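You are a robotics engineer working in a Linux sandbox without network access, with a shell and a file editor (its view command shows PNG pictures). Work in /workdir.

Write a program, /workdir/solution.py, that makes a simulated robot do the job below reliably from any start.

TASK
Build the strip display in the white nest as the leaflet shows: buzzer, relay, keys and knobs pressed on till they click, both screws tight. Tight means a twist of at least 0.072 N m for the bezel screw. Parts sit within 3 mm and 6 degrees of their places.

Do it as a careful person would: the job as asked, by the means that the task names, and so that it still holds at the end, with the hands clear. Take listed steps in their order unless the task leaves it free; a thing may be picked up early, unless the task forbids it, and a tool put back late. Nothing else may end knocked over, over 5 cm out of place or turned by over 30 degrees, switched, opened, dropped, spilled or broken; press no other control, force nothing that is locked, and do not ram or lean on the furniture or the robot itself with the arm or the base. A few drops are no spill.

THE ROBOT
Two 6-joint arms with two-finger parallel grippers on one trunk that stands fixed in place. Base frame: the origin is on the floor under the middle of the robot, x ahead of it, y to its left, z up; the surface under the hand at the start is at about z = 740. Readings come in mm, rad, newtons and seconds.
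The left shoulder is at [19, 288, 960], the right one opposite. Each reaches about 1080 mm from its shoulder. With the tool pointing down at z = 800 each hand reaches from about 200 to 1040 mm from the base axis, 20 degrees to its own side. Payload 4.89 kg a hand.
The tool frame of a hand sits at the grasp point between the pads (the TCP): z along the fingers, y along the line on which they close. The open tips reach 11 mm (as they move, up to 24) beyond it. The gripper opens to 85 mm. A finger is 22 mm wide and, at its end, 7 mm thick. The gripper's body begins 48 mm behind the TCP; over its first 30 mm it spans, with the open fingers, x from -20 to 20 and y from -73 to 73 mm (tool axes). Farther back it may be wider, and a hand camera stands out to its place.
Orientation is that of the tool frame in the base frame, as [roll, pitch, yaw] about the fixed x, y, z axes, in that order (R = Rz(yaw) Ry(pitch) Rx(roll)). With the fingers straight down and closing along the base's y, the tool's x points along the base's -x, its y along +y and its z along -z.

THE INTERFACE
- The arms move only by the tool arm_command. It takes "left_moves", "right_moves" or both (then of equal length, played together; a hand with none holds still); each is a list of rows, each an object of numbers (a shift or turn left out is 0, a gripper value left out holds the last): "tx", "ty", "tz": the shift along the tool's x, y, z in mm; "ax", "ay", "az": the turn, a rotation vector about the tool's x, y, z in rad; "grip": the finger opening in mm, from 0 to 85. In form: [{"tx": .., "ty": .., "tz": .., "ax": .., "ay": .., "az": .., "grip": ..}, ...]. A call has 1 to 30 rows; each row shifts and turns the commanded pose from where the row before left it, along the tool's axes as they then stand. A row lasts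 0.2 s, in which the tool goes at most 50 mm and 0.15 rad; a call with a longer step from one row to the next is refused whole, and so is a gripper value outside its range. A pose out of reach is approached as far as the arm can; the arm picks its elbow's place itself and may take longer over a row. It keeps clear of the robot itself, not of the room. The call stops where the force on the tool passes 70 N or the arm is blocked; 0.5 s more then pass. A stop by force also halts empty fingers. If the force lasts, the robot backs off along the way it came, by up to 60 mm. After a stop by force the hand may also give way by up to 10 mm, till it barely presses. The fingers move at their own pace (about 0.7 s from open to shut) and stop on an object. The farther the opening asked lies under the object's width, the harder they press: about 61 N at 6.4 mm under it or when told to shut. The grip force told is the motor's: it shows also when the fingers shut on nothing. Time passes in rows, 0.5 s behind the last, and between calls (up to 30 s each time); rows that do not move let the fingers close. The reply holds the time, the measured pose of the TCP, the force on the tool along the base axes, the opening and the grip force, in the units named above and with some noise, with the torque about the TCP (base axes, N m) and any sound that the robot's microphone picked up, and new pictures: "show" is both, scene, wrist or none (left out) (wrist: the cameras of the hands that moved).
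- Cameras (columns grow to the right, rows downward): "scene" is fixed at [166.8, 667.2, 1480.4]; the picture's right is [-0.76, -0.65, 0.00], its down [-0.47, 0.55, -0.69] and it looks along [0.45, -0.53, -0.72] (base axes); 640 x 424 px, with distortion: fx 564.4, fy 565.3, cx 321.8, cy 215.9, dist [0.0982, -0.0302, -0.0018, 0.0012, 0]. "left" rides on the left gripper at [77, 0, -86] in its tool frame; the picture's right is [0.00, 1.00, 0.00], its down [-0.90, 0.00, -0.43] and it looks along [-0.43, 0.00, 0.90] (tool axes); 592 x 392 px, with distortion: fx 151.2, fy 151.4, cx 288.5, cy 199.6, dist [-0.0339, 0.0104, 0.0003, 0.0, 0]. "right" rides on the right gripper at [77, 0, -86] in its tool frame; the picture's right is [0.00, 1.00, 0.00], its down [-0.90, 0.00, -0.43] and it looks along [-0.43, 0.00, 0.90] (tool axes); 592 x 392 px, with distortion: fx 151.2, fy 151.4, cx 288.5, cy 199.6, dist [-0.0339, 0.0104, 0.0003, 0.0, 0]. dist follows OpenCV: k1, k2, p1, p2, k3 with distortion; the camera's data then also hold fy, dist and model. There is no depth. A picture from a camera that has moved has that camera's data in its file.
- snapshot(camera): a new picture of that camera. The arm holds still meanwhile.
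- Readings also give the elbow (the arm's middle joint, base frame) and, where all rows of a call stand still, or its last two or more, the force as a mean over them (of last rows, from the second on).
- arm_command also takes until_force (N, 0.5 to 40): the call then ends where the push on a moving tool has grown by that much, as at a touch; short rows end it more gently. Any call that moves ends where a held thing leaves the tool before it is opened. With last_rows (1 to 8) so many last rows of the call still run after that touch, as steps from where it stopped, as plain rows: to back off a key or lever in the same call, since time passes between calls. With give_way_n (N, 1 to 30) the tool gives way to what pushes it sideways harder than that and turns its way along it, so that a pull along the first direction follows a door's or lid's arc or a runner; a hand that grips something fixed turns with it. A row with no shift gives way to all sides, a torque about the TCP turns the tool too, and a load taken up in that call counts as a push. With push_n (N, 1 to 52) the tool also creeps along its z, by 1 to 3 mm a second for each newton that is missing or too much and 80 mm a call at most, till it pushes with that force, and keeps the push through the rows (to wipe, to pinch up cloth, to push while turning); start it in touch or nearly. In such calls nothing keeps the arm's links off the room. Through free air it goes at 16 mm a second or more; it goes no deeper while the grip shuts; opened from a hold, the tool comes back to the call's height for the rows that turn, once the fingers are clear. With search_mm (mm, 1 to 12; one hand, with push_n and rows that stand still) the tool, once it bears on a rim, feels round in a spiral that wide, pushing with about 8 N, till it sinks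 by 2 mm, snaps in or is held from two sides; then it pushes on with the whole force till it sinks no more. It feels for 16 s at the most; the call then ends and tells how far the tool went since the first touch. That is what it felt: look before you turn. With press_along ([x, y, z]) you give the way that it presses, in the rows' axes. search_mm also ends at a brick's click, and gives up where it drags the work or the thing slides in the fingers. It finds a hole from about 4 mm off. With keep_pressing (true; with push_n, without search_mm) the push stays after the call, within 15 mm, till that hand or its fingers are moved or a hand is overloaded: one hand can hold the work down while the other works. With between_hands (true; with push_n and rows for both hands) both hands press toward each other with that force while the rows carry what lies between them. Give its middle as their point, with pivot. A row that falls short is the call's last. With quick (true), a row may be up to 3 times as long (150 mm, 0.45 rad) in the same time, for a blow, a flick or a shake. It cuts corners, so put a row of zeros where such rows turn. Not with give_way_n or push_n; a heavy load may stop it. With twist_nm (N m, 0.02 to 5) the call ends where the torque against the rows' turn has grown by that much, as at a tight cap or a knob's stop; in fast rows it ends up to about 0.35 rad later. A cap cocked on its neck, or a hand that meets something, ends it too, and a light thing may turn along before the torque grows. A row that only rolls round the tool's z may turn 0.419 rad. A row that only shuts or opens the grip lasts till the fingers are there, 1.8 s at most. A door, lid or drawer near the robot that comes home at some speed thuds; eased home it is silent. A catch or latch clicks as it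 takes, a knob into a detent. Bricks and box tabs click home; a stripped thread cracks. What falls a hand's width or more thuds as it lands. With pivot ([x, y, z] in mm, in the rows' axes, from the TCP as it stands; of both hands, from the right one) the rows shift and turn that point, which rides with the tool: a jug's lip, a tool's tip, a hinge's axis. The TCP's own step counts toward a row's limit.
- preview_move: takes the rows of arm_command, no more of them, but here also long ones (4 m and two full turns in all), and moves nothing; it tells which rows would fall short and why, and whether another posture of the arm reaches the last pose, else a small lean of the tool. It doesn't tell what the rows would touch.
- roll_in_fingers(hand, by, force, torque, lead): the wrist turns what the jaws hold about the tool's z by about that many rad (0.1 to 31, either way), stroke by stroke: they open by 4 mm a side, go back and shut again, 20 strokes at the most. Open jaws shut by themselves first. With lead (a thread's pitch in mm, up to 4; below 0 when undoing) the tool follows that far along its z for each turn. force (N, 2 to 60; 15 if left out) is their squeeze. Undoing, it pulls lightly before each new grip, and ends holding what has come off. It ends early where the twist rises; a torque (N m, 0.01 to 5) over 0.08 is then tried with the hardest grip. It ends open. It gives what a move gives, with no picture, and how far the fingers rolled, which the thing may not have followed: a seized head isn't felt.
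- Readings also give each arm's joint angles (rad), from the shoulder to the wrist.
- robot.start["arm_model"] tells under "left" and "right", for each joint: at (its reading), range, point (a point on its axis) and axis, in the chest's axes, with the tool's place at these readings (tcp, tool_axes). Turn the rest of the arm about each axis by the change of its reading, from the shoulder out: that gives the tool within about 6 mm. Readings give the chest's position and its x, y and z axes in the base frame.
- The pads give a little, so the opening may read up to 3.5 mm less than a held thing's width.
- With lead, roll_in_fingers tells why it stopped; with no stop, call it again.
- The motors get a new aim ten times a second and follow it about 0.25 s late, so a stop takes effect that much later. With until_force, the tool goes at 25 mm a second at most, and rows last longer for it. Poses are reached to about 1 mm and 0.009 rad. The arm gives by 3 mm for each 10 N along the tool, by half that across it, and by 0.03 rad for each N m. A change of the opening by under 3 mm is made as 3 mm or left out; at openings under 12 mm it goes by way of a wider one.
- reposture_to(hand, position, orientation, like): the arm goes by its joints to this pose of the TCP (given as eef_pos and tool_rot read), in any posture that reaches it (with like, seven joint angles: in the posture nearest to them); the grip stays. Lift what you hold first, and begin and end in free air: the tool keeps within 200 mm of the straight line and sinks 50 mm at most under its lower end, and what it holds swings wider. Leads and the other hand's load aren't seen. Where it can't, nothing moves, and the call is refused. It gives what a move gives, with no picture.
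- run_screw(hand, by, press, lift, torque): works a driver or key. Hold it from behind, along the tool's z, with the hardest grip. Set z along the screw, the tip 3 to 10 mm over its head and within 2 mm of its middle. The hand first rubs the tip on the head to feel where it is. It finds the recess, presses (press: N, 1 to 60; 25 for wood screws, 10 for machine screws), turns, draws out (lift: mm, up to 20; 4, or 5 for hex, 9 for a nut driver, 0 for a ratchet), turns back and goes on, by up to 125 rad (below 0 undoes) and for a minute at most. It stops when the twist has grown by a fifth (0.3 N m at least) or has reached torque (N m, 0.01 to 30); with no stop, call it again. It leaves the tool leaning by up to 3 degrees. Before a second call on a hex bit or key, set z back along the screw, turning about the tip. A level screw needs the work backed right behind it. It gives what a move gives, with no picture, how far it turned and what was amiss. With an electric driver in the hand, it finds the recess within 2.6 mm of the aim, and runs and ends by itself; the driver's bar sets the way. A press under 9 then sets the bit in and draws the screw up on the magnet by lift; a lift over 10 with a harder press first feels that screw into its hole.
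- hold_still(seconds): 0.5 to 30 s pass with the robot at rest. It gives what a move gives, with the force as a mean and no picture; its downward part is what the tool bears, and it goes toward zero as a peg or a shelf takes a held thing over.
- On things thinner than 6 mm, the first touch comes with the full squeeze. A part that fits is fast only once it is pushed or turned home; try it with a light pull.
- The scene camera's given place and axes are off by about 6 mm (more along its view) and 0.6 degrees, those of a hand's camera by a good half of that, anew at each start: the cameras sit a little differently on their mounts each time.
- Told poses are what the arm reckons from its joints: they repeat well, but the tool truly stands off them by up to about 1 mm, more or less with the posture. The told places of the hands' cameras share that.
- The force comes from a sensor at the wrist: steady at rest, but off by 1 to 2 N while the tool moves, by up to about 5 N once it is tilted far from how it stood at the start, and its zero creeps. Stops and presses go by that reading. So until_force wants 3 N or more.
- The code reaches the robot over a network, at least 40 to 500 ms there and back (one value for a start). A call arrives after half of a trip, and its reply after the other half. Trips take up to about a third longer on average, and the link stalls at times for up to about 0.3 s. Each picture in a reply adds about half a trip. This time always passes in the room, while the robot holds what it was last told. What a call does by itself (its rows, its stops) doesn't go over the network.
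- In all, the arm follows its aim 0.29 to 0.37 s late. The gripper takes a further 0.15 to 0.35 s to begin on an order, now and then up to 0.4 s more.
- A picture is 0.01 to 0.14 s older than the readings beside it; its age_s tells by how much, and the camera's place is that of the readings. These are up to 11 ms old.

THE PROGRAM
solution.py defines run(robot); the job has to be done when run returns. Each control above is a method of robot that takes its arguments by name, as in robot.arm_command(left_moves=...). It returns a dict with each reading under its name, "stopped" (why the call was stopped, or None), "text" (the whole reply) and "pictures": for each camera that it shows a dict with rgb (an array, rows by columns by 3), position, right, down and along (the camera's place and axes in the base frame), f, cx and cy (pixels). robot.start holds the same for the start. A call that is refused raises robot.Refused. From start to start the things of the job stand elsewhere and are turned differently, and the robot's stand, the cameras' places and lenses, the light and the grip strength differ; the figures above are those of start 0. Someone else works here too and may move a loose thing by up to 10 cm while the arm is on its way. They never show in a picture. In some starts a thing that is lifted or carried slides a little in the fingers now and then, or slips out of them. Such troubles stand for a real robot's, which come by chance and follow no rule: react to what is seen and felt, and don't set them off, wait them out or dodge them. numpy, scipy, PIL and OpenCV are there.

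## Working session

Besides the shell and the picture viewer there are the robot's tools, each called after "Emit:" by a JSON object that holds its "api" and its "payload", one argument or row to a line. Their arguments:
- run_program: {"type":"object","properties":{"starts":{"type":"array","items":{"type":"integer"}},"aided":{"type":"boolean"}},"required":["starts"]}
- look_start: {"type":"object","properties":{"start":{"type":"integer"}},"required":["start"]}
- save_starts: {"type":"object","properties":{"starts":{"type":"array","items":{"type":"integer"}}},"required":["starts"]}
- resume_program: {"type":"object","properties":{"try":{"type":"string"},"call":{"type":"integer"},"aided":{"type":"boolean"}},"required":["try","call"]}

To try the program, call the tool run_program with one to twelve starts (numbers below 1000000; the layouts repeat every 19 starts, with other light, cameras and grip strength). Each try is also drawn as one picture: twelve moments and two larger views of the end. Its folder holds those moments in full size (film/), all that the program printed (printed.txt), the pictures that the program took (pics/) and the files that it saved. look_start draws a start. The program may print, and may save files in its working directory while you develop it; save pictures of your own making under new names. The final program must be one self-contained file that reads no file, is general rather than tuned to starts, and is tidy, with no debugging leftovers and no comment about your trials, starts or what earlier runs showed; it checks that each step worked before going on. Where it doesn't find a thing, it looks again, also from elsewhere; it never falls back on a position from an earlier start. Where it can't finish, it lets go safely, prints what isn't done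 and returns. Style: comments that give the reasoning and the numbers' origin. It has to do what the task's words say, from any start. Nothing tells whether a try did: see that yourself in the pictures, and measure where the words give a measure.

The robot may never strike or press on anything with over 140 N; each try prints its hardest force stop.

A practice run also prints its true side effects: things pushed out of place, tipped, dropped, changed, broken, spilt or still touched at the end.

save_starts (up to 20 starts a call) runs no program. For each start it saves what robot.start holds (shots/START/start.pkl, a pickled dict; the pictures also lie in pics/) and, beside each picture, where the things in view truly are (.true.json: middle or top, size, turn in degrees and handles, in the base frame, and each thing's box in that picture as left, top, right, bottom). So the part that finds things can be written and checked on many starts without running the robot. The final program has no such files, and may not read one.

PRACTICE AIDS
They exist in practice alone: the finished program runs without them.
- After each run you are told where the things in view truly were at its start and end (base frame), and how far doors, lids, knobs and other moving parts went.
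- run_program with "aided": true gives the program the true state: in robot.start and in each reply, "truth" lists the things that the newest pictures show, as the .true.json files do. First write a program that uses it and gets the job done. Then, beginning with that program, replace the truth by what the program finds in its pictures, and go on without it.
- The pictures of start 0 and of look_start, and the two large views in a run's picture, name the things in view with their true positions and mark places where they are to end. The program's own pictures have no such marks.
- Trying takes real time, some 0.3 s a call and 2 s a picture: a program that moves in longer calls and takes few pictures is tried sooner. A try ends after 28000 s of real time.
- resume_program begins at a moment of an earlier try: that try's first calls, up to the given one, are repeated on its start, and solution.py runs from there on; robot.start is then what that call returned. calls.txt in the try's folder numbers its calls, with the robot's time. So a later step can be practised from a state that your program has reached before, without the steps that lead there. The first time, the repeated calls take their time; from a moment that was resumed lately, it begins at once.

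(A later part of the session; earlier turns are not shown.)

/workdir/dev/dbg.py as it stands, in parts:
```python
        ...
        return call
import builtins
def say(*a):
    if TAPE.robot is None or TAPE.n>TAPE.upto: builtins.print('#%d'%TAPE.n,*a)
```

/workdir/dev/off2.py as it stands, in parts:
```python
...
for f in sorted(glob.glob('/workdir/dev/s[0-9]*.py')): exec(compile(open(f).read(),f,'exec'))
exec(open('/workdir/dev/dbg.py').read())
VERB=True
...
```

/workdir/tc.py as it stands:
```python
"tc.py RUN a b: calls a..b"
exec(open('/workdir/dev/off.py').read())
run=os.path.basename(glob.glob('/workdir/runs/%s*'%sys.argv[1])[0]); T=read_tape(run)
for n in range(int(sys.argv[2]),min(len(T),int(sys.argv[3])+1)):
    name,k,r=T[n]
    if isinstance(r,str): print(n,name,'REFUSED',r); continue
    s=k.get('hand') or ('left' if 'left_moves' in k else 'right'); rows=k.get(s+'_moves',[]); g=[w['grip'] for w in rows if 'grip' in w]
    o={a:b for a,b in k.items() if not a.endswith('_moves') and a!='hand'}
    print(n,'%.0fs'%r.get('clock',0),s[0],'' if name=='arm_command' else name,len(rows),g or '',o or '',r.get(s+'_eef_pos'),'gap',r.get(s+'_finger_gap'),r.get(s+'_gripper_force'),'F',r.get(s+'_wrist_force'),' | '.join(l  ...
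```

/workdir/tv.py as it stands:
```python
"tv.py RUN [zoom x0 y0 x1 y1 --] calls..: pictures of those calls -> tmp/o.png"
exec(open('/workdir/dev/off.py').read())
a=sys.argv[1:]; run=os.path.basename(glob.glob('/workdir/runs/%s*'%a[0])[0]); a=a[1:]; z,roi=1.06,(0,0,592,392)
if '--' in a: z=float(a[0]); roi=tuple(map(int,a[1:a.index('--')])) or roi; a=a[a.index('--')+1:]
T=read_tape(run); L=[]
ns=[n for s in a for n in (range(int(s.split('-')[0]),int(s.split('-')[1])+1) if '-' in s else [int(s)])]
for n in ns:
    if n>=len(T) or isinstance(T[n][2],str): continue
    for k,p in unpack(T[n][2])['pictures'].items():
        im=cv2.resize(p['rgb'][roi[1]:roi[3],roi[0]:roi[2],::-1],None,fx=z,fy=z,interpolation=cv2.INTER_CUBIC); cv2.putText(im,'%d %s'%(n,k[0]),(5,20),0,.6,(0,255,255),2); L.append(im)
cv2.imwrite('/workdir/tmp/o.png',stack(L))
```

Emit:
{"api": "run_program", "payload": {
  "starts": [0,3,6,13]
}}

```text
start 0: the program ran to its end; ended at 322 s after 106 calls; force stops 0; side effects: none; picture: runs/025_start0/film.png
truly, at the start (base frame, mm): rear housing middle [690.0, 324.0, 755.0], turned -103.0 degrees; circuit board middle [594.0, 350.0, 757.0], turned 91.0 degrees; orange spacer middle [455.0, -40.0, 745.0], turned -80.0 degrees; orange spacer middle [429.0, -160.0, 745.0], turned 143.0 degrees; orange spacer middle [520.0, -121.0, 745.0], turned 100.0 degrees; orange spacer middle [447.0, 200.0, 745.0], turned 54.0 degrees; screen module middle [599.0, -215.0, 744.0], turned -151.0 degrees; front bezel middle [505.0, 305.0, 752.0], turned -90.0 degrees; round buzzer middle [718.0, 88.0, 745.0], turned -45.0 degrees; yellow relay middle [767.0, -131.0, 745.0], turned -20.0 degrees; red key cap middle [622.0, -288.0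, 745.0], turned 157.0 degrees; blue key cap middle [422.0, 34.0, 745.0], turned 164.0 degrees; white key cap middle [550.0, -356.0, 745.0], turned -55.0 degrees; bezel screw middle [536.0, 59.0, 743.0], turned 120.0 degrees; bezel screw middle [403.0, -34.0, 743.0], turned -131.0 degrees; silver knob middle [472.0, 107.0, 747.0], turned -19.0 degrees
truly, at the end (base frame, mm): rear housing middle [635.0, -52.0, 771.0], turned -90.0 degrees; circuit board middle [671.0, 130.0, 760.0], turned 59.0 degrees; orange spacer middle [455.0, -40.0, 745.0], turned -80.0 degrees; orange spacer middle [429.0, -160.0, 745.0], turned 143.0 degrees; orange spacer middle [520.0, -121.0, 745.0], turned 100.0 degrees; orange spacer middle [447.0, 200.0, 745.0], turned 54.0 degrees; screen module middle [599.0, -215.0, 744.0], turned -151.0 degrees; front bezel middle [505.0, 305.0, 752.0], turned -90.0 degrees; round buzzer middle [718.0, 88.0, 745.0], turned -45.0 degrees; yellow relay middle [767.0, -131.0, 745.0], turned -20.0 degrees; red key cap middle [622.0, -288.0, 745.0], turned 157.0 degrees; blue key cap middle [422.0, 34.0, 745.0], turned 164.0 degrees; white key cap middle [550.0, -356.0, 745.0], turned -55.0 degrees; bezel screw middle [536.0, 59.0, 743.0], turned 120.0 degrees; bezel screw middle [403.0, -34.0, 743.0], turned -131.0 degrees; silver knob middle [472.0, 107.0, 747.0], turned -19.0 degrees
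3 -0.5  2.7] None
#61   at [ 0.01 -0.28  0.98] [ 0.3 -0.5  2.7] None
#63   inspect housing [-0.16 -0.6   1.82] [-40.1    5.11   5.09] 0.75 246
#63    see [('screw', 717.0, 85.0, 16, 7), ('knob', 512.0, -27.0, 21, 23), ('screw', 535.0, 57.0, 16, 5)]
#63 STEP the board at 0, 0 mm from the strip's middle 189.5
#64   find board [-0.49  0.68] 1.0
#64    see []
#64   plan board ('left', 0.0, np.float64(4.6))
#65   take board [ 0.13 -0.08] 0.97
#68   gap 16.1 16.2 [-0.3  0.6  0.9]
#70   load board [ 0.04  0.2  -0.32] [-0.51 -1.24 -1.15] 0.96 244
#70   work [ 0.4  -0.16 -0.04] 0.38 64
Again, since the work doesn't show as it should.
#74   down board [ 0.05 -0.11 -0.47] [ 0.7 -0.1  0.1]
#76   find board [ 0.17 -0.11] 0.99
#76    see []
#76   plan board ('left', 0.0, np.float64(4.7))
#77   take board [-0.27 -0.13] 0.98
#80   gap 16.1 16.2 [-0.5  0.   1.3]
#83   load board [0.1  0.13 0.36] [-1.71 -2.48 -0.19] 0.97 237
#83   work [0.46 0.1  0.04] 0.45 64
#85   at [ 0.16 -0.18 22.56] [ 0.1 -0.2  0.8] None
#86   at [ 0.54  0.06 22.57] [-2.   2.2 10.3] None
#87   at [-0.12  3.45 22.4 ] [0.6 2.  6.4] None
#89   load board [ 0.28  0.12 -0.3 ] [ -0.84 -28.22  -2.91] 0.95 237
#89   work [-0.37 -0.25 -0.01] 0.38 82
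Again, since the work doesn't show as it should.
#93   down board [-2.64 -1.05 -0.36] [0.  0.  1.1]
#95   find board [-2.21 -0.91] 0.98
#95    see []
#95   plan board ('left', 0.0, np.float64(4.7))
#96   take board [-0.27 -0.28] 0.98
#99   gap 16.1 16.2 [ 0.4 -0.2  0.1]
#102   load board [-0.14  0.29  2.66] [-2.37 -1.36  1.63] 0.95 249
#102   work [-0.04 -0.14  0.  ] 0.37 65
Again, since the work doesn't show as it should.
Stopped, since a part has left the fingers. Not done: the board at 0, 0 mm from the strip's middle; the buzzer at -52, 0 mm from the strip's middle; the relay at -28, 0 mm from the strip's middle; the red key at 50, 12 mm from the strip's middle; the blue key at 50, -12 mm from the strip's middle; the white key at 67, 0 mm from the strip's middle; the spacer at -70, -15 mm from the strip's middle; the spacer at -70, 15 mm from the strip's middle; the spacer at 32, -15 mm from the strip's middle; the spacer at 32, 15 mm from the strip's middle; the screen at -19, 0 mm from the strip's middle; the bezel at 0, 0 mm from the strip's middle; the screw at -112, 0 mm from the strip's middle; the screw at 112, 0 mm from the strip's middle; tightening the screws; the knob at -92, 0 mm from the strip's middle; the knob at 92, 0 mm from the strip's middle.

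start 3: the program ran to its end; ended at 367 s after 110 calls; force stops 0; side effects: none; picture: runs/025_start3/film.png
truly, at the start (base frame, mm): rear housing middle [751.0, 226.0, 755.0], turned -169.0 degrees; circuit board middle [571.0, 199.0, 757.0], turned -97.0 degrees; orange spacer middle [491.0, 29.0, 745.0], turned 100.0 degrees; orange spacer middle [399.0, -167.0, 745.0], turned -153.0 degrees; orange spacer middle [409.0, -220.0, 745.0], turned -27.0 degrees; orange spacer middle [570.0, -284.0, 745.0], turned 54.0 degrees; screen module middle [481.0, -504.0, 744.0], turned -11.0 degrees; front bezel middle [419.0, 46.0, 752.0], turned 83.0 degrees; round buzzer middle [650.0, 149.0, 745.0], turned -162.0 degrees; yellow relay middle [502.0, -167.0, 745.0], turned -115.0 degrees; red key cap middle [397.0, -396.0, 745.0], turned -8.0 degrees; blue key cap middle [698.0, -47.0, 745.0], turned 83.0 degrees; white key cap middle [467.0, -277.0, 745.0], turned 128.0 degrees; bezel screw middle [516.0, -282.0, 743.0], turned -114.0 degrees; bezel screw middle [492.0, -216.0, 743.0], turned 98.0 degrees; silver knob middle [670.0, 36.0, 747.0], turned -110.0 degrees
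truly, at the end (base frame, mm): rear housing middle [585.0, -94.0, 767.0], turned -90.0 degrees; circuit board middle [585.0, -100.0, 778.0], turned -90.0 degrees; orange spacer middle [491.0, 29.0, 745.0], turned 100.0 degrees; orange spacer middle [399.0, -167.0, 745.0], turned -153.0 degrees; orange spacer middle [409.0, -220.0, 745.0], turned -27.0 degrees; orange spacer middle [570.0, -284.0, 745.0], turned 54.0 degrees; screen module middle [481.0, -504.0, 744.0], turned -11.0 degrees; front bezel middle [419.0, 46.0, 752.0], turned 83.0 degrees; round buzzer middle [650.0, 149.0, 745.0], turned -162.0 degrees; yellow relay middle [502.0, -167.0, 745.0], turned -115.0 degrees; red key cap middle [397.0, -396.0, 745.0], turned -8.0 degrees; blue key cap middle [698.0, -47.0, 745.0], turned 83.0 degrees; white key cap middle [467.0, -277.0, 745.0], turned 128.0 degrees; bezel screw middle [516.0, -282.0, 743.0], turned -114.0 degrees; bezel screw middle [492.0, -216.0, 743.0], turned 98.0 degrees; silver knob middle [670.0, 36.0, 747.0], turned -110.0 degrees
16, 7), ('red key', 397.0, -396.0, 21, 10), ('white key', 468.0, -276.0, 25, 15), ('knob', 401.0, -283.0, 20, 21), ('screw', 499.0, -217.0, 8, 7), ('screw', 520.0, -282.0, 20, 5), ('screw', 487.0, -214.0, 10, 7)]
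#92    see [('blue key', 697.0, -46.0, 29, 10), ('screw', 650.0, 149.0, 11, 7), ('knob', 667.0, 31.0, 22, 22)]
#93    see [('spacer', 650.0, 148.0, 7, 6), ('screw', 645.0, 154.0, 11, 3), ('knob', 672.0, 29.0, 21, 22)]
#95    see []
#96    see [('spacer', 490.0, 30.0, 12, 7), ('blue key', 697.0, -46.0, 24, 12), ('knob', 672.0, 36.0, 21, 22)]
#97    see [('buzzer', 648.0, 151.0, 11, 8)]
#99    see []
#100    see []
#101    see [('spacer', 491.0, 30.0, 15, 7)]
#102    see [('spacer', 570.0, -285.0, 13, 7), ('spacer', 398.0, -167.0, 15, 7), ('spacer', 408.0, -220.0, 14, 7), ('relay', 502.0, -167.0, 17, 13), ('blue key', 697.0, -46.0, 26, 12), ('white key', 467.0, -277.0, 25, 14), ('screw', 521.0, -281.0, 9, 5), ('screw', 494.0, -216.0, 17, 5), ('screw', 510.0, -282.0, 6, 4)]
#103    see []
#104    see [('spacer', 399.0, -166.0, 10, 7), ('spacer', 410.0, -219.0, 11, 7), ('relay', 502.0, -166.0, 18, 16), ('white key', 469.0, -278.0, 31, 12), ('knob', 404.0, -296.0, 22, 22), ('screw', 494.0, -216.0, 22, 7)]
#105    see [('spacer', 397.0, -167.0, 14, 8), ('spacer', 408.0, -220.0, 12, 8), ('spacer', 569.0, -285.0, 11, 8), ('red key', 395.0, -396.0, 21, 11), ('relay', 501.0, -167.0, 16, 13), ('white key', 466.0, -278.0, 23, 12), ('knob', 395.0, -292.0, 22, 21), ('screw', 496.0, -218.0, 8, 5), ('screw', 521.0, -282.0, 7, 6)]
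#107    see []
#108    see [('red key', 397.0, -396.0, 22, 10), ('white key', 468.0, -275.0, 26, 17), ('screw', 410.0, -283.0, 16, 5)]
Stopped, since no buzzer is found on the table. Not done: the buzzer at -52, 0 mm from the strip's middle; the relay at -28, 0 mm from the strip's middle; the red key at 50, 12 mm from the strip's middle; the blue key at 50, -12 mm from the strip's middle; the white key at 67, 0 mm from the strip's middle; the spacer at -70, -15 mm from the strip's middle; the spacer at -70, 15 mm from the strip's middle; the spacer at 32, -15 mm from the strip's middle; the spacer at 32, 15 mm from the strip's middle; the screen at -19, 0 mm from the strip's middle; the bezel at 0, 0 mm from the strip's middle; the screw at -112, 0 mm from the strip's middle; the screw at 112, 0 mm from the strip's middle; tightening the screws; the knob at -92, 0 mm from the strip's middle; the knob at 92, 0 mm from the strip's middle.

start 6: the program ran to its end; ended at 288 s after 92 calls; force stops 0; side effects: none; picture: runs/025_start6/film.png
truly, at the start (base frame, mm): rear housing middle [594.0, 161.0, 755.0], turned -92.0 degrees; circuit board middle [492.0, 186.0, 757.0], turned -106.0 degrees; orange spacer middle [408.0, -5.0, 745.0], turned -1.0 degrees; orange spacer middle [397.0, -154.0, 745.0], turned -140.0 degrees; orange spacer middle [546.0, -269.0, 745.0], turned 98.0 degrees; orange spacer middle [593.0, -85.0, 745.0], turned -80.0 degrees; screen module middle [483.0, -409.0, 744.0], turned 3.0 degrees; front bezel middle [343.0, 198.0, 752.0], turned 101.0 degrees; round buzzer middle [382.0, -227.0, 745.0], turned 59.0 degrees; yellow relay middle [578.0, -188.0, 745.0], turned -19.0 degrees; red key cap middle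 [629.0, -265.0, 745.0], turned -5.0 degrees; blue key cap middle [631.0, -202.0, 745.0], turned 177.0 degrees; white key cap middle [359.0, -49.0, 745.0], turned -106.0 degrees; bezel screw middle [561.0, -44.0, 743.0], turned 166.0 degrees; bezel screw middle [344.0, -187.0, 743.0], turned 142.0 degrees; silver knob middle [296.0, -45.0, 747.0], turned 64.0 degrees
truly, at the end (base frame, mm): rear housing middle [486.0, -94.0, 767.0], turned -90.0 degrees; circuit board middle [486.0, -100.0, 778.0], turned -90.0 degrees; orange spacer middle [408.0, -5.0, 745.0], turned -1.0 degrees; orange spacer middle [397.0, -154.0, 745.0], turned -140.0 degrees; orange spacer middle [546.0, -269.0, 745.0], turned 98.0 degrees; orange spacer middle [593.0, -85.0, 745.0], turned -80.0 degrees; screen module middle [483.0, -409.0, 744.0], turned 3.0 degrees; front bezel middle [343.0, 198.0, 752.0], turned 101.0 degrees; round buzzer middle [382.0, -227.0, 745.0], turned 59.0 degrees; yellow relay middle [578.0, -188.0, 745.0], turned -19.0 degrees; red key cap middle [629.0, -265.0, 745.0], turned -5.0 degrees; blue key cap middle [631.0, -202.0, 745.0], turned 177.0 degrees; white key cap middle [359.0, -49.0, 745.0], turned -106.0 degrees; bezel screw middle [561.0, -44.0, 743.0], turned 166.0 degrees; bezel screw middle [344.0, -187.0, 743.0], turned 142.0 degrees; silver knob middle [296.0, -45.0, 747.0], turned 64.0 degrees
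.0, 10, 7), ('buzzer', 382.0, -226.0, 13, 10), ('knob', 399.0, -105.0, 21, 21), ('white key', 360.0, -49.0, 26, 12), ('screw', 346.0, -186.0, 18, 5)]
#78    see []
#79    see [('spacer', 593.0, -86.0, 13, 7), ('spacer', 408.0, -5.0, 12, 7), ('knob', 390.0, -114.0, 22, 22), ('screw', 563.0, -42.0, 17, 7)]
#80    see [('spacer', 593.0, -84.0, 12, 8), ('spacer', 547.0, -269.0, 11, 7), ('relay', 579.0, -188.0, 17, 12), ('red key', 629.0, -265.0, 25, 9), ('blue key', 632.0, -202.0, 26, 9), ('buzzer', 388.0, -227.0, 15, 8), ('screw', 668.0, -184.0, 21, 8), ('screw', 563.0, -42.0, 21, 5)]
#81    see [('spacer', 593.0, -85.0, 13, 7), ('relay', 579.0, -187.0, 18, 11), ('spacer', 409.0, -6.0, 11, 8), ('spacer', 547.0, -269.0, 14, 8), ('red key', 628.0, -264.0, 24, 12), ('spacer', 398.0, -154.0, 13, 11), ('blue key', 632.0, -201.0, 24, 12), ('knob', 397.0, -107.0, 21, 22), ('white key', 360.0, -49.0, 24, 12), ('buzzer', 382.0, -227.0, 9, 7), ('knob', 295.0, -43.0, 22, 19), ('screw', 562.0, -43.0, 22, 4), ('screw', 351.0, -184.0, 11, 7)]
#82    see []
#83    see [('spacer', 593.0, -85.0, 12, 8), ('relay', 578.0, -188.0, 15, 12), ('spacer', 397.0, -155.0, 13, 8), ('red key', 629.0, -265.0, 21, 9), ('spacer', 547.0, -270.0, 10, 10), ('blue key', 632.0, -202.0, 23, 8), ('buzzer', 384.0, -228.0, 16, 10), ('knob', 392.0, -105.0, 22, 21), ('screw', 348.0, -187.0, 17, 6)]
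#84    see []
#85    see [('spacer', 592.0, -84.0, 12, 7), ('spacer', 546.0, -270.0, 12, 7), ('red key', 629.0, -265.0, 22, 11), ('relay', 578.0, -187.0, 18, 13), ('blue key', 632.0, -201.0, 23, 11), ('screw', 563.0, -45.0, 18, 7)]
#86    see []
#88    see [('red key', 632.0, -265.0, 17, 12)]
#90    see []
Stopped, since no buzzer is found on the table. Not done: the buzzer at -52, 0 mm from the strip's middle; the relay at -28, 0 mm from the strip's middle; the red key at 50, 12 mm from the strip's middle; the blue key at 50, -12 mm from the strip's middle; the white key at 67, 0 mm from the strip's middle; the spacer at -70, -15 mm from the strip's middle; the spacer at -70, 15 mm from the strip's middle; the spacer at 32, -15 mm from the strip's middle; the spacer at 32, 15 mm from the strip's middle; the screen at -19, 0 mm from the strip's middle; the bezel at 0, 0 mm from the strip's middle; the screw at -112, 0 mm from the strip's middle; the screw at 112, 0 mm from the strip's middle; tightening the screws; the knob at -92, 0 mm from the strip's middle; the knob at 92, 0 mm from the strip's middle.

start 13: the program ran to its end; ended at 284 s after 93 calls; force stops 0; side effects: none; picture: runs/025_start13/film.png
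truly, at the start (base frame, mm): rear housing middle [542.0, 277.0, 755.0], turned -67.0 degrees; circuit board middle [429.0, 357.0, 757.0], turned -88.0 degrees; orange spacer middle [586.0, 21.0, 745.0], turned 29.0 degrees; orange spacer middle [537.0, -106.0, 745.0], turned 68.0 degrees; orange spacer middle [244.0, 382.0, 745.0], turned 121.0 degrees; orange spacer middle [327.0, -58.0, 745.0], turned -69.0 degrees; screen module middle [311.0, -358.0, 744.0], turned -15.0 degrees; front bezel middle [304.0, 313.0, 752.0], turned -93.0 degrees; round buzzer middle [244.0, 228.0, 745.0], turned 18.0 degrees; yellow relay middle [247.0, 48.0, 745.0], turned 104.0 degrees; red key cap middle [375.0, -255.0, 745.0], turned -29.0 degrees; blue key cap middle [498.0, -15.0, 745.0], turned 140.0 degrees; white key cap middle [349.0, 120.0, 745.0], turned 148.0 degrees; bezel screw middle [280.0, -32.0, 743.0], turned -160.0 degrees; bezel screw middle [241.0, -276.0, 743.0], turned -67.0 degrees; silver knob middle [549.0, -38.0, 747.0], turned 138.0 degrees
truly, at the end (base frame, mm): rear housing middle [435.0, 6.0, 767.0], turned -90.0 degrees; circuit board middle [436.0, -1.0, 778.0], turned -90.0 degrees; orange spacer middle [586.0, 21.0, 745.0], turned 29.0 degrees; orange spacer middle [537.0, -106.0, 745.0], turned 68.0 degrees; orange spacer middle [244.0, 382.0, 745.0], turned 121.0 degrees; orange spacer middle [327.0, -58.0, 745.0], turned -69.0 degrees; screen module middle [311.0, -358.0, 744.0], turned -15.0 degrees; front bezel middle [304.0, 313.0, 752.0], turned -93.0 degrees; round buzzer middle [244.0, 228.0, 745.0], turned 18.0 degrees; yellow relay middle [247.0, 48.0, 745.0], turned 104.0 degrees; red key cap middle [375.0, -255.0, 745.0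], turned -29.0 degrees; blue key cap middle [498.0, -15.0, 745.0], turned 140.0 degrees; white key cap middle [349.0, 120.0, 745.0], turned 148.0 degrees; bezel screw middle [280.0, -32.0, 743.0], turned -160.0 degrees; bezel screw middle [241.0, -276.0, 743.0], turned -67.0 degrees; silver knob middle [549.0, -38.0, 747.0], turned 138.0 degrees
, 19.0, 15, 9), ('blue key', 492.0, -11.0, 14, 8), ('white key', 497.0, 28.0, 21, 10), ('screw', 349.0, 119.0, 24, 15)]
#80    see [('spacer', 244.0, 381.0, 10, 8), ('buzzer', 246.0, 228.0, 19, 13)]
#81    see [('relay', 247.0, 46.0, 20, 15), ('buzzer', 245.0, 227.0, 14, 10), ('white key', 350.0, 119.0, 25, 13)]
#82    see [('spacer', 586.0, 20.0, 9, 7), ('spacer', 536.0, -108.0, 12, 7), ('spacer', 326.0, -60.0, 16, 7), ('blue key', 497.0, -15.0, 23, 10), ('knob', 503.0, 33.0, 21, 22), ('knob', 549.0, -42.0, 21, 20)]
#83    see [('spacer', 586.0, 21.0, 17, 7), ('spacer', 327.0, -59.0, 11, 7), ('relay', 246.0, 47.0, 17, 15), ('blue key', 500.0, -17.0, 22, 10), ('screw', 557.0, -39.0, 24, 15), ('knob', 509.0, 34.0, 27, 21), ('white key', 349.0, 119.0, 24, 13), ('screw', 284.0, -38.0, 7, 4)]
#84    see [('spacer', 585.0, 22.0, 12, 8), ('spacer', 536.0, -107.0, 9, 8), ('spacer', 327.0, -60.0, 13, 7), ('red key', 374.0, -257.0, 21, 11), ('blue key', 496.0, -15.0, 24, 11), ('knob', 504.0, 38.0, 22, 19), ('knob', 550.0, -36.0, 21, 20)]
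#85    see [('spacer', 326.0, -58.0, 11, 7), ('spacer', 537.0, -106.0, 15, 8), ('red key', 374.0, -256.0, 22, 9), ('blue key', 499.0, -15.0, 21, 13), ('knob', 509.0, 41.0, 26, 21), ('knob', 556.0, -34.0, 23, 21), ('screw', 234.0, -278.0, 8, 5)]
#87    see []
#88    see [('red key', 374.0, -255.0, 21, 11), ('screw', 234.0, -276.0, 9, 5), ('screw', 248.0, -279.0, 6, 4)]
#90    see [('buzzer', 902.0, 620.0, 11, 7), ('screw', 898.0, 639.0, 10, 3), ('screw', 902.0, 599.0, 14, 7)]
#91    see [('buzzer', 902.0, 619.0, 8, 7)]
#91   find buzzer (array([902.08, 615.96, 747.  ]), array([0.05, 1.  , 0.  ])) 0.78
#91   plan buzzer None
Stopped, since the buzzer can't be gripped where it is. Not done: the buzzer at -52, 0 mm from the strip's middle; the relay at -28, 0 mm from the strip's middle; the red key at 50, 12 mm from the strip's middle; the blue key at 50, -12 mm from the strip's middle; the white key at 67, 0 mm from the strip's middle; the spacer at -70, -15 mm from the strip's middle; the spacer at -70, 15 mm from the strip's middle; the spacer at 32, -15 mm from the strip's middle; the spacer at 32, 15 mm from the strip's middle; the screen at -19, 0 mm from the strip's middle; the bezel at 0, 0 mm from the strip's middle; the screw at -112, 0 mm from the strip's middle; the screw at 112, 0 mm from the strip's middle; tightening the screws; the knob at -92, 0 mm from the strip's middle; the knob at 92, 0 mm from the strip's middle.
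```

```bash
cd /workdir && python3 - <<'E'
s=open('dev/dbg.py').read()
s=s[:s.index('import builtins')]+'''import builtins
def say(*a):
    line='#%d '%TAPE.n+' '.join(str(x) for x in a).replace('np.float64','').replace('np.float32','').replace('array','')
    if TAPE.robot is None: builtins.print(line)
    else:
        with open('log.txt','a') as f: f.write(line+'\\n')
def print(*a):
    if 'TAPE' not in globals(): return builtins.print(*a)
    say(*a)
    if TAPE.robot is not None: builtins.print('#%d'%TAPE.n,' '.join(map(str,a))[:130])
'''
open('dev/dbg.py','w').write(s)
E
grep -v " see " runs/025_start0/printed.txt | head -24 | cut -c1-260; for s in 3 6 13; do echo; grep -v " see \| room" runs/025_start$s/printed.txt | head -32 | cut -c1-150; done
```

```text
#12 room [('block', 731.0, -349.0), ('driver', 727.0, -307.0), ('leaflet', 987.0, 139.0), ('bezel', 504.0, 304.0), ('board', 593.0, 348.0), ('housing', 690.0, 321.0), ('holder', 504.0, -259.0), ('screen', 602.0, -215.0), ('screw', 902.0, -116.0), ('buzzer', 72
#20 calibration right [ 0.25 -0.79 -1.72] [ 5.57 -3.72 -3.48] [-3.66 -0.72  0.  ] 0.2999999999999545 0.9945994599459946 5
#29 calibration left [ 2.55  0.93 -3.53] [-4.38  2.25 -9.29] [0.29 0.5  0.  ] -0.8999999999999773 0.9981768459434822 5
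#30 room [('block', 727.0, -350.0), ('driver', 724.0, -309.0), ('leaflet', 990.0, 140.0), ('bezel', 505.0, 305.0), ('board', 594.0, 350.0), ('housing', 690.0, 323.0), ('holder', 500.0, -261.0), ('screen', 599.0, -216.0), ('screw', 911.0, 412.0), ('buzzer', 718
#30 STEP the housing at 0, 0 mm from the strip's middle 97.2
#31   find housing [0.34 0.54] 0.97
#31   plan housing ('left', 0.0, np.float64(3.1))
#32   take housing [-0.55  0.62] 1.0
#35   gap 50.8 50.5 [ 0.5  0.  -0.1]
Again, since a part has left the fingers.
#39   find housing [-0.07  0.15] 0.22
#41   find housing [ 2.19 -1.69] 0.61
#41   plan housing ('left', 0.0, np.float64(3.3))
#42   take housing [1.31 1.15] 0.52
#45   gap 50.8 50.5 [0.6 0.  0.4]
Again, since a part has left the fingers.
#49   find housing [ 3.43 -0.25] 0.24
#51   find housing [-1.22 -2.32] 0.54
#52   find housing [0.13 0.6 ] 0.52
#53   find housing [0.33 0.26] 0.56
#53   plan housing ('left', 0.0, np.float64(3.2))
#54   take housing [-0.05  0.8 ] 0.55
#57   gap 51.1 50.5 [0.1 0.2 0.5]
#59   load housing [-1.97 -0.18 -5.15] [  4.34  13.79 -12.35] 0.64 217

#20 calibration right [-0.64 -2.4  -0.02] [-0.84 -3.64  2.78] [-2.39 -1.13 -0.  ] 0.1999999999999318 0.9972972972972973 5
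#29 calibration left [-1.93 -1.31 -7.63] [-6.21  2.32 -3.96] [ 0.62 -0.69  0.  ] 0.2999999999999545 0.9973142345568488 5
#30 STEP the housing at 0, 0 mm from the strip's middle 88.5
#31   find housing [-0.06  0.95] 0.99
#31   plan housing ('left', 0.0, np.float64(3.2))
#32   take housing [-0.37  0.22] 0.91
#35   gap 50.8 50.5 [-0.5  0.   1. ]
#37   load housing [0.02 0.37 1.7 ] [  1.92 -10.91  -0.62] 0.82 220
#37   work [-0.1  -0.   -0.07] 0.96 110
#39   at [0.54 0.21 1.  ] [-0.8  1.1  3.8] None
#39   at [0.54 0.21 1.  ] [-0.8  1.1  3.8] None
#39   at [0.54 0.21 1.  ] [-0.8  1.1  3.8] None
#42   inspect housing [0.15 0.75 0.1 ] [ 0.21  3.97 -1.39] 0.98 250
#42 STEP the board at 0, 0 mm from the strip's middle 129.7
#43   find board [-0.42  1.14] 0.98
#43   plan board ('left', 0.0, np.float64(4.4))
#44   take board [ 0.13 -0.  ] 0.99
#47   gap 16.0 16.2 [ 0.1 -0.6  0. ]
#49   load board [ 0.08  0.31 -0.62] [ 5.54 -7.48 -7.5 ] 0.92 259
#49   work [-0.06  0.38  0.02] 0.98 49
#51   at [ 0.41 -0.1  -0.1 ] [ 0.  -0.4  4.4] None
#51   at [ 0.41 -0.1  -0.1 ] [ 0.  -0.4  4.4] None
#51   at [ 0.41 -0.1  -0.1 ] [ 0.  -0.4  4.4] None
#54   inspect board [-0.16 -0.57 -0.33] [-1.04  6.27 -4.85] 0.88 339
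#54 STEP the buzzer at -52, 0 mm from the strip's middle 157.5
Stopped, since no buzzer is found on the table. Not done: the buzzer at -52, 0 mm from the strip's middle; the relay at -28, 0 mm from the strip's mid

#20 calibration right [-0.39 -1.86 -0.02] [-6.62 -1.64  0.07] [ 0.89 -0.77 -0.  ] 0.0 0.9936993699369937 5
#29 calibration left [-1.21  1.14 -0.92] [-2.67  2.03 -2.61] [-0.35 -0.27  0.  ] -0.20000000000004547 0.9972196478220574 5
#30 STEP the housing at 0, 0 mm from the strip's middle 87.9
#31   find housing [-0.03  0.44] 0.98
#31   plan housing ('left', 0.0, np.float64(3.1))
#32   take housing [-0.05  0.11] 1.0
#35   gap 50.8 50.5 [-0.7  0.1  0.1]
#37   load housing [-0.13  0.29  0.64] [-7.14 -5.36 -0.17] 0.98 225
#37   work [ 0.06 -0.    0.08] 0.97 105
#39   at [-0.24 -0.25  0.74] [-0.5  0.1  2.3] None
#39   at [-0.24 -0.25  0.74] [-0.5  0.1  2.3] None
#39   at [-0.24 -0.25  0.74] [-0.5  0.1  2.3] None
#41   inspect housing [-0.18 -0.61  0.23] [2.66 1.99 1.99] 0.99 250
#41 STEP the board at 0, 0 mm from the strip's middle 126.2
#42   find board [-0.43 -0.05] 1.0
#42   plan board ('left', 0.0, np.float64(4.4))
#43   take board [-0.28  0.28] 0.99
#46   gap 16.0 16.2 [-0.4 -0.2  0.1]
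#48   load board [-0.01  0.21 -1.19] [-2.18 -4.03  2.2 ] 0.94 255
#48   work [ 0.54  0.75 -0.04] 1.0 43
#50   at [0.31 0.59 0.2 ] [-1.3  0.7  3.6] None
#50   at [0.31 0.59 0.2 ] [-1.3  0.7  3.6] None
#50   at [0.31 0.59 0.2 ] [-1.3  0.7  3.6] None
#53   inspect board [ 0.82 -0.69 -0.33] [ 0.6  13.23  1.04] 0.85 293
#53 STEP the buzzer at -52, 0 mm from the strip's middle 154.3
Stopped, since no buzzer is found on the table. Not done: the buzzer at -52, 0 mm from the strip's middle; the relay at -28, 0 mm from the strip's mid

#20 calibration right [-0.08  2.64  2.8 ] [1.57 1.78 1.51] [0.35 1.21 0.03] 0.2999999999999545 0.9908424908424909 5
#29 calibration left [ 1.42 -1.14 -5.32] [-1.28  0.07  3.55] [0.7  0.18 0.  ] 0.5 0.9963735267452403 5
#30 STEP the housing at 0, 0 mm from the strip's middle 88.5
#31   find housing [0.23 1.27] 0.99
#31   plan housing ('left', 0.0, np.float64(3.2))
#32   take housing [-1.06  0.08] 1.0
#35   gap 50.7 50.5 [-0.3  0.3 -0.3]
#37   load housing [0.07 0.42 0.22] [-5.2  -5.93  1.04] 0.96 223
#37   work [-0.56 -0.   -0.33] 0.97 113
#39   at [-0.21  0.47  2.9 ] [ 0.1  0.  -1.9] None
#40   at [-0.12  0.37 -0.  ] [-1.2  2.   9. ] None
#40   at [-0.12  0.37 -0.  ] [-1.2  2.   9. ] None
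#43   inspect housing [ 0.45 -0.15  0.03] [0.44 0.36 2.26] 0.98 248
#43 STEP the board at 0, 0 mm from the strip's middle 130.5
#44   find board [-0.46  0.37] 1.0
#44   plan board ('left', 0.0, np.float64(4.4))
#45   take board [-0.03  0.28] 0.98
#48   gap 16.0 16.2 [-0.6 -0.3  3. ]
#50   load board [-0.15  0.25 -0.43] [ 0.39 -0.73  3.31] 0.91 257
#50   work [0.26 0.59 0.01] 1.0 50
#52   at [ 0.27  0.45 -0.06] [-1.1 -0.3  5.7] None
#52   at [ 0.27  0.45 -0.06] [-1.1 -0.3  5.7] None
#52   at [ 0.27  0.45 -0.06] [-1.1 -0.3  5.7] None
#55   inspect board [ 0.76 -0.47 -0.32] [-1.59 16.08 -0.12] 0.99 303
#55 STEP the buzzer at -52, 0 mm from the strip's middle 158.8
#91   find buzzer (array([902.08, 615.96, 747.  ]), array([0.05, 1.  , 0.  ])) 0.78
#91   plan buzzer None
Stopped, since the buzzer can't be gripped where it is. Not done: the buzzer at -52, 0 mm from the strip's middle; the relay at -28, 0 mm from the str
```

```bash
cd /workdir && python3 tc.py 025_start0 1 63 60 | cut -c1-150; python3 tv.py 025_start0 63 70 83 89 102 106
```

```text
1 1s l  1 [85.0]  [546.7, 127.3, 1045.4] gap 85.2 0.0 F [-0.1, 0.3, -0.2] 
2 4s l  7   [430.2, 419.3, 1044.6] gap 85.2 0.1 F [0.3, 0.0, 0.2] 
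3 5s r  2 [85.0]  [720.3, -352.7, 1045.4] gap 85.2 0.1 F [-0.5, 0.3, -0.5] 
4 8s r  7   [429.8, -420.0, 1045.0] gap 85.2 0.0 F [0.3, 0.1, 0.3] 
5 11s l  8  {'show': 'wrist'} [700.8, 399.5, 1044.8] gap 85.2 0.2 F [0.0, 0.2, 0.0] 
6 13s l  7  {'show': 'wrist'} [700.1, 129.9, 1044.9] gap 85.2 0.1 F [0.3, 0.4, 0.0] 
7 16s l  8  {'show': 'wrist'} [429.6, 130.5, 1044.4] gap 85.2 0.0 F [0.3, 0.0, -0.2] 
8 19s l  8  {'show': 'wrist'} [430.5, 420.1, 1044.7] gap 85.2 0.1 F [0.2, -0.3, -0.4] 
9 22s r  8  {'show': 'wrist'} [700.7, -400.3, 1045.2] gap 85.2 0.1 F [-0.1, -0.2, -0.3] 
10 25s r  8  {'show': 'wrist'} [700.5, -130.3, 1045.6] gap 85.2 0.0 F [0.1, -0.2, 0.2] 
11 28s r  8  {'show': 'wrist'} [429.8, -129.6, 1045.1] gap 85.2 0.0 F [0.4, -0.3, 0.0] 
12 31s r  8  {'show': 'wrist'} [429.5, -419.2, 1044.5] gap 85.2 0.1 F [0.1, -0.1, 0.1] 
13 47s l  1   [430.6, 420.2, 1044.7] gap 85.2 0.0 F [0.4, 0.2, -0.2] 
14 51s r  16  {'show': 'wrist'} [695.8, 99.4, 804.2] gap 85.2 0.0 F [0.2, -0.2, 0.3] 
15 53s r  5  {'show': 'wrist'} [698.7, -78.7, 804.1] gap 85.2 0.1 F [0.4, 0.2, -0.2] 
16 56s r  11  {'show': 'wrist'} [656.0, -96.0, 803.6] gap 85.2 0.1 F [0.1, -0.1, -0.1] 
17 59s r  8  {'show': 'wrist'} [695.5, -16.0, 869.3] gap 85.2 0.1 F [-0.1, -0.5, 0.0] 
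18 63s r  13  {'show': 'wrist'} [656.3, 98.1, 804.1] gap 85.2 0.0 F [0.4, -0.2, 0.3] 
19 67s r  12 [0.0]  [638.4, 0.9, 783.6] gap 0.0 49.2 F [0.2, -0.1, 0.0] 
20 70s r  12  {'until_force': 5} [638.2, 0.9, 775.9] gap 0.0 48.8 F [0.2, -0.1, 1.1] stopped in row 11 (right hand): the force on the tool change
21 71s r  1   [637.7, 0.6, 805.2] gap 0.0 48.7 F [0.1, 0.1, -0.1] 
22 74s r  12   [429.3, -420.0, 1045.5] gap 0.0 48.8 F [-0.1, -0.4, 0.0] 
23 77s l  9  {'show': 'wrist'} [539.8, 110.4, 1033.4] gap 85.2 0.0 F [0.2, 0.3, -0.2] 
24 80s l  9  {'show': 'wrist'} [691.8, -97.2, 803.2] gap 85.2 0.1 F [0.4, 0.1, 0.2] 
25 83s l  8  {'show': 'wrist'} [653.1, -96.5, 803.6] gap 85.2 0.0 F [0.6, 0.2, 0.0] 
26 86s l  8  {'show': 'wrist'} [692.5, -17.0, 869.3] gap 85.2 0.0 F [0.3, -0.1, -0.4] 
27 89s l  13  {'show': 'wrist'} [652.8, 97.4, 803.7] gap 85.2 0.1 F [0.5, -0.1, 0.2] 
28 93s l  12 [0.0]  [634.9, 0.4, 783.5] gap 0.0 31.9 F [0.0, -0.3, 0.2] 
29 96s l  12  {'until_force': 5} [635.1, -0.1, 774.7] gap 0.0 31.6 F [0.2, 0.1, 1.2] stopped in row 11 (left hand): the force on the tool changed
30 97s l  1   [634.6, 0.2, 804.0] gap 0.0 31.4 F [0.5, -0.1, -0.8] 
31 114s l  10 [85.0] {'show': 'wrist'} [743.6, 352.0, 808.8] gap 85.2 0.0 F [0.2, 0.0, 0.2] 
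32 117s l  7 [60.5] {'show': 'wrist'} [688.9, 318.7, 786.5] gap 60.5 0.2 F [0.4, 0.2, 0.4] 
33 119s l  1   [688.3, 319.4, 783.8] gap 60.5 0.1 F [0.4, -0.1, 0.0] 
34 121s l  8  {'until_force': 6} [688.3, 319.5, 766.2] gap 60.5 0.0 F [0.4, -0.1, 0.1] 
35 123s l  1 [46.0]  [688.3, 319.4, 766.4] gap 50.8 35.4 F [0.5, 0.0, -0.1] 
36 125s l  2   [688.6, 318.6, 781.8] gap 50.8 35.7 F [0.7, 0.0, -2.4] 
37 128s l  13  {'show': 'wrist'} [651.9, 98.5, 798.9] gap 45.6 0.0 F [0.2, 0.3, -0.5] stopped in row 8 (left hand): the held thing left the tool; 
38 129s l  2   [652.0, 98.8, 819.0] gap 45.6 0.0 F [0.1, 0.1, -0.4] 
39 131s l  7 [85.0] {'show': 'wrist'} [659.6, 165.1, 804.9] gap 85.2 0.1 F [0.6, -0.1, 0.0] 
40 134s l  7  {'show': 'wrist'} [656.9, 131.9, 1029.3] gap 85.2 0.0 F [0.6, 0.2, -0.4] 
41 137s l  7  {'show': 'wrist'} [676.3, 270.7, 805.7] gap 85.2 0.1 F [0.0, -0.2, 0.1] 
42 140s l  7 [60.5] {'show': 'wrist'} [672.9, 215.1, 784.7] gap 60.5 0.1 F [0.3, 0.2, 0.2] 
43 142s l  1   [673.6, 215.9, 782.8] gap 60.5 0.1 F [0.0, 0.3, -0.2] 
44 144s l  8  {'until_force': 6} [674.1, 216.2, 765.2] gap 60.5 0.2 F [0.5, 0.2, 0.2] 
45 146s l  1 [46.0]  [674.0, 216.2, 765.3] gap 50.8 35.7 F [0.6, 0.0, 0.4] 
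46 148s l  2   [673.6, 216.1, 780.9] gap 50.8 35.8 F [0.6, 0.0, -2.2] 
47 152s l  27  {'show': 'wrist'} [653.2, 102.4, 799.9] gap 46.5 0.1 F [0.5, 0.0, -0.2] stopped in row 14 (left hand): the held thing left the tool;
48 153s l  2   [653.4, 102.8, 819.9] gap 46.5 0.1 F [0.3, 0.3, -0.1] 
49 156s l  7 [85.0] {'show': 'wrist'} [706.4, 91.4, 804.9] gap 85.2 0.1 F [-0.2, 0.3, -0.1] 
50 158s l  7  {'show': 'wrist'} [673.7, 97.2, 1029.6] gap 85.2 0.2 F [0.8, 0.1, -0.3] 
51 161s l  7  {'show': 'wrist'} [796.0, 152.6, 805.0] gap 85.2 0.1 F [0.2, -0.1, 0.1] 
52 163s l  2  {'show': 'wrist'} [790.0, 143.7, 807.0] gap 85.2 0.1 F [0.8, 0.2, -0.4] 
53 164s l  2  {'show': 'wrist'} [793.1, 146.6, 807.7] gap 85.2 0.1 F [0.1, -0.4, 0.0] 
54 168s l  7 [60.5] {'show': 'wrist'} [729.5, 154.8, 785.7] gap 60.5 0.1 F [0.8, 0.0, 0.1] 
55 169s l  1   [728.9, 155.7, 783.6] gap 60.5 0.0 F [0.7, -0.4, 0.1] 
56 172s l  8  {'until_force': 6} [728.8, 155.4, 766.1] gap 60.5 0.1 F [0.3, -0.1, 0.1] 
57 174s l  1 [46.0]  [728.8, 155.5, 766.1] gap 51.1 35.3 F [0.1, 0.2, 0.5] 
58 175s l  2   [728.8, 155.5, 782.4] gap 51.1 34.9 F [0.4, 0.1, -2.6] 
59 180s l  18  {'show': 'wrist'} [635.4, 1.0, 790.2] gap 51.1 35.3 F [0.6, 0.0, -1.5] 
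60 182s l  2   [634.5, -0.8, 782.4] gap 51.1 34.6 F [0.4, 0.2, -1.7] 
61 185s l  11  {'until_force': 8} [634.4, -1.3, 772.2] gap 50.8 34.6 F [0.3, -0.5, 2.7] 
62 187s l  1 [60.5]  [634.3, -1.1, 772.4] gap 60.5 0.0 F [0.5, 0.1, 0.2] 
63 190s l  9 [85.0] {'show': 'wrist'} [638.7, 67.4, 811.6] gap 85.2 0.1 F [0.6, -0.2, -0.3] 
```

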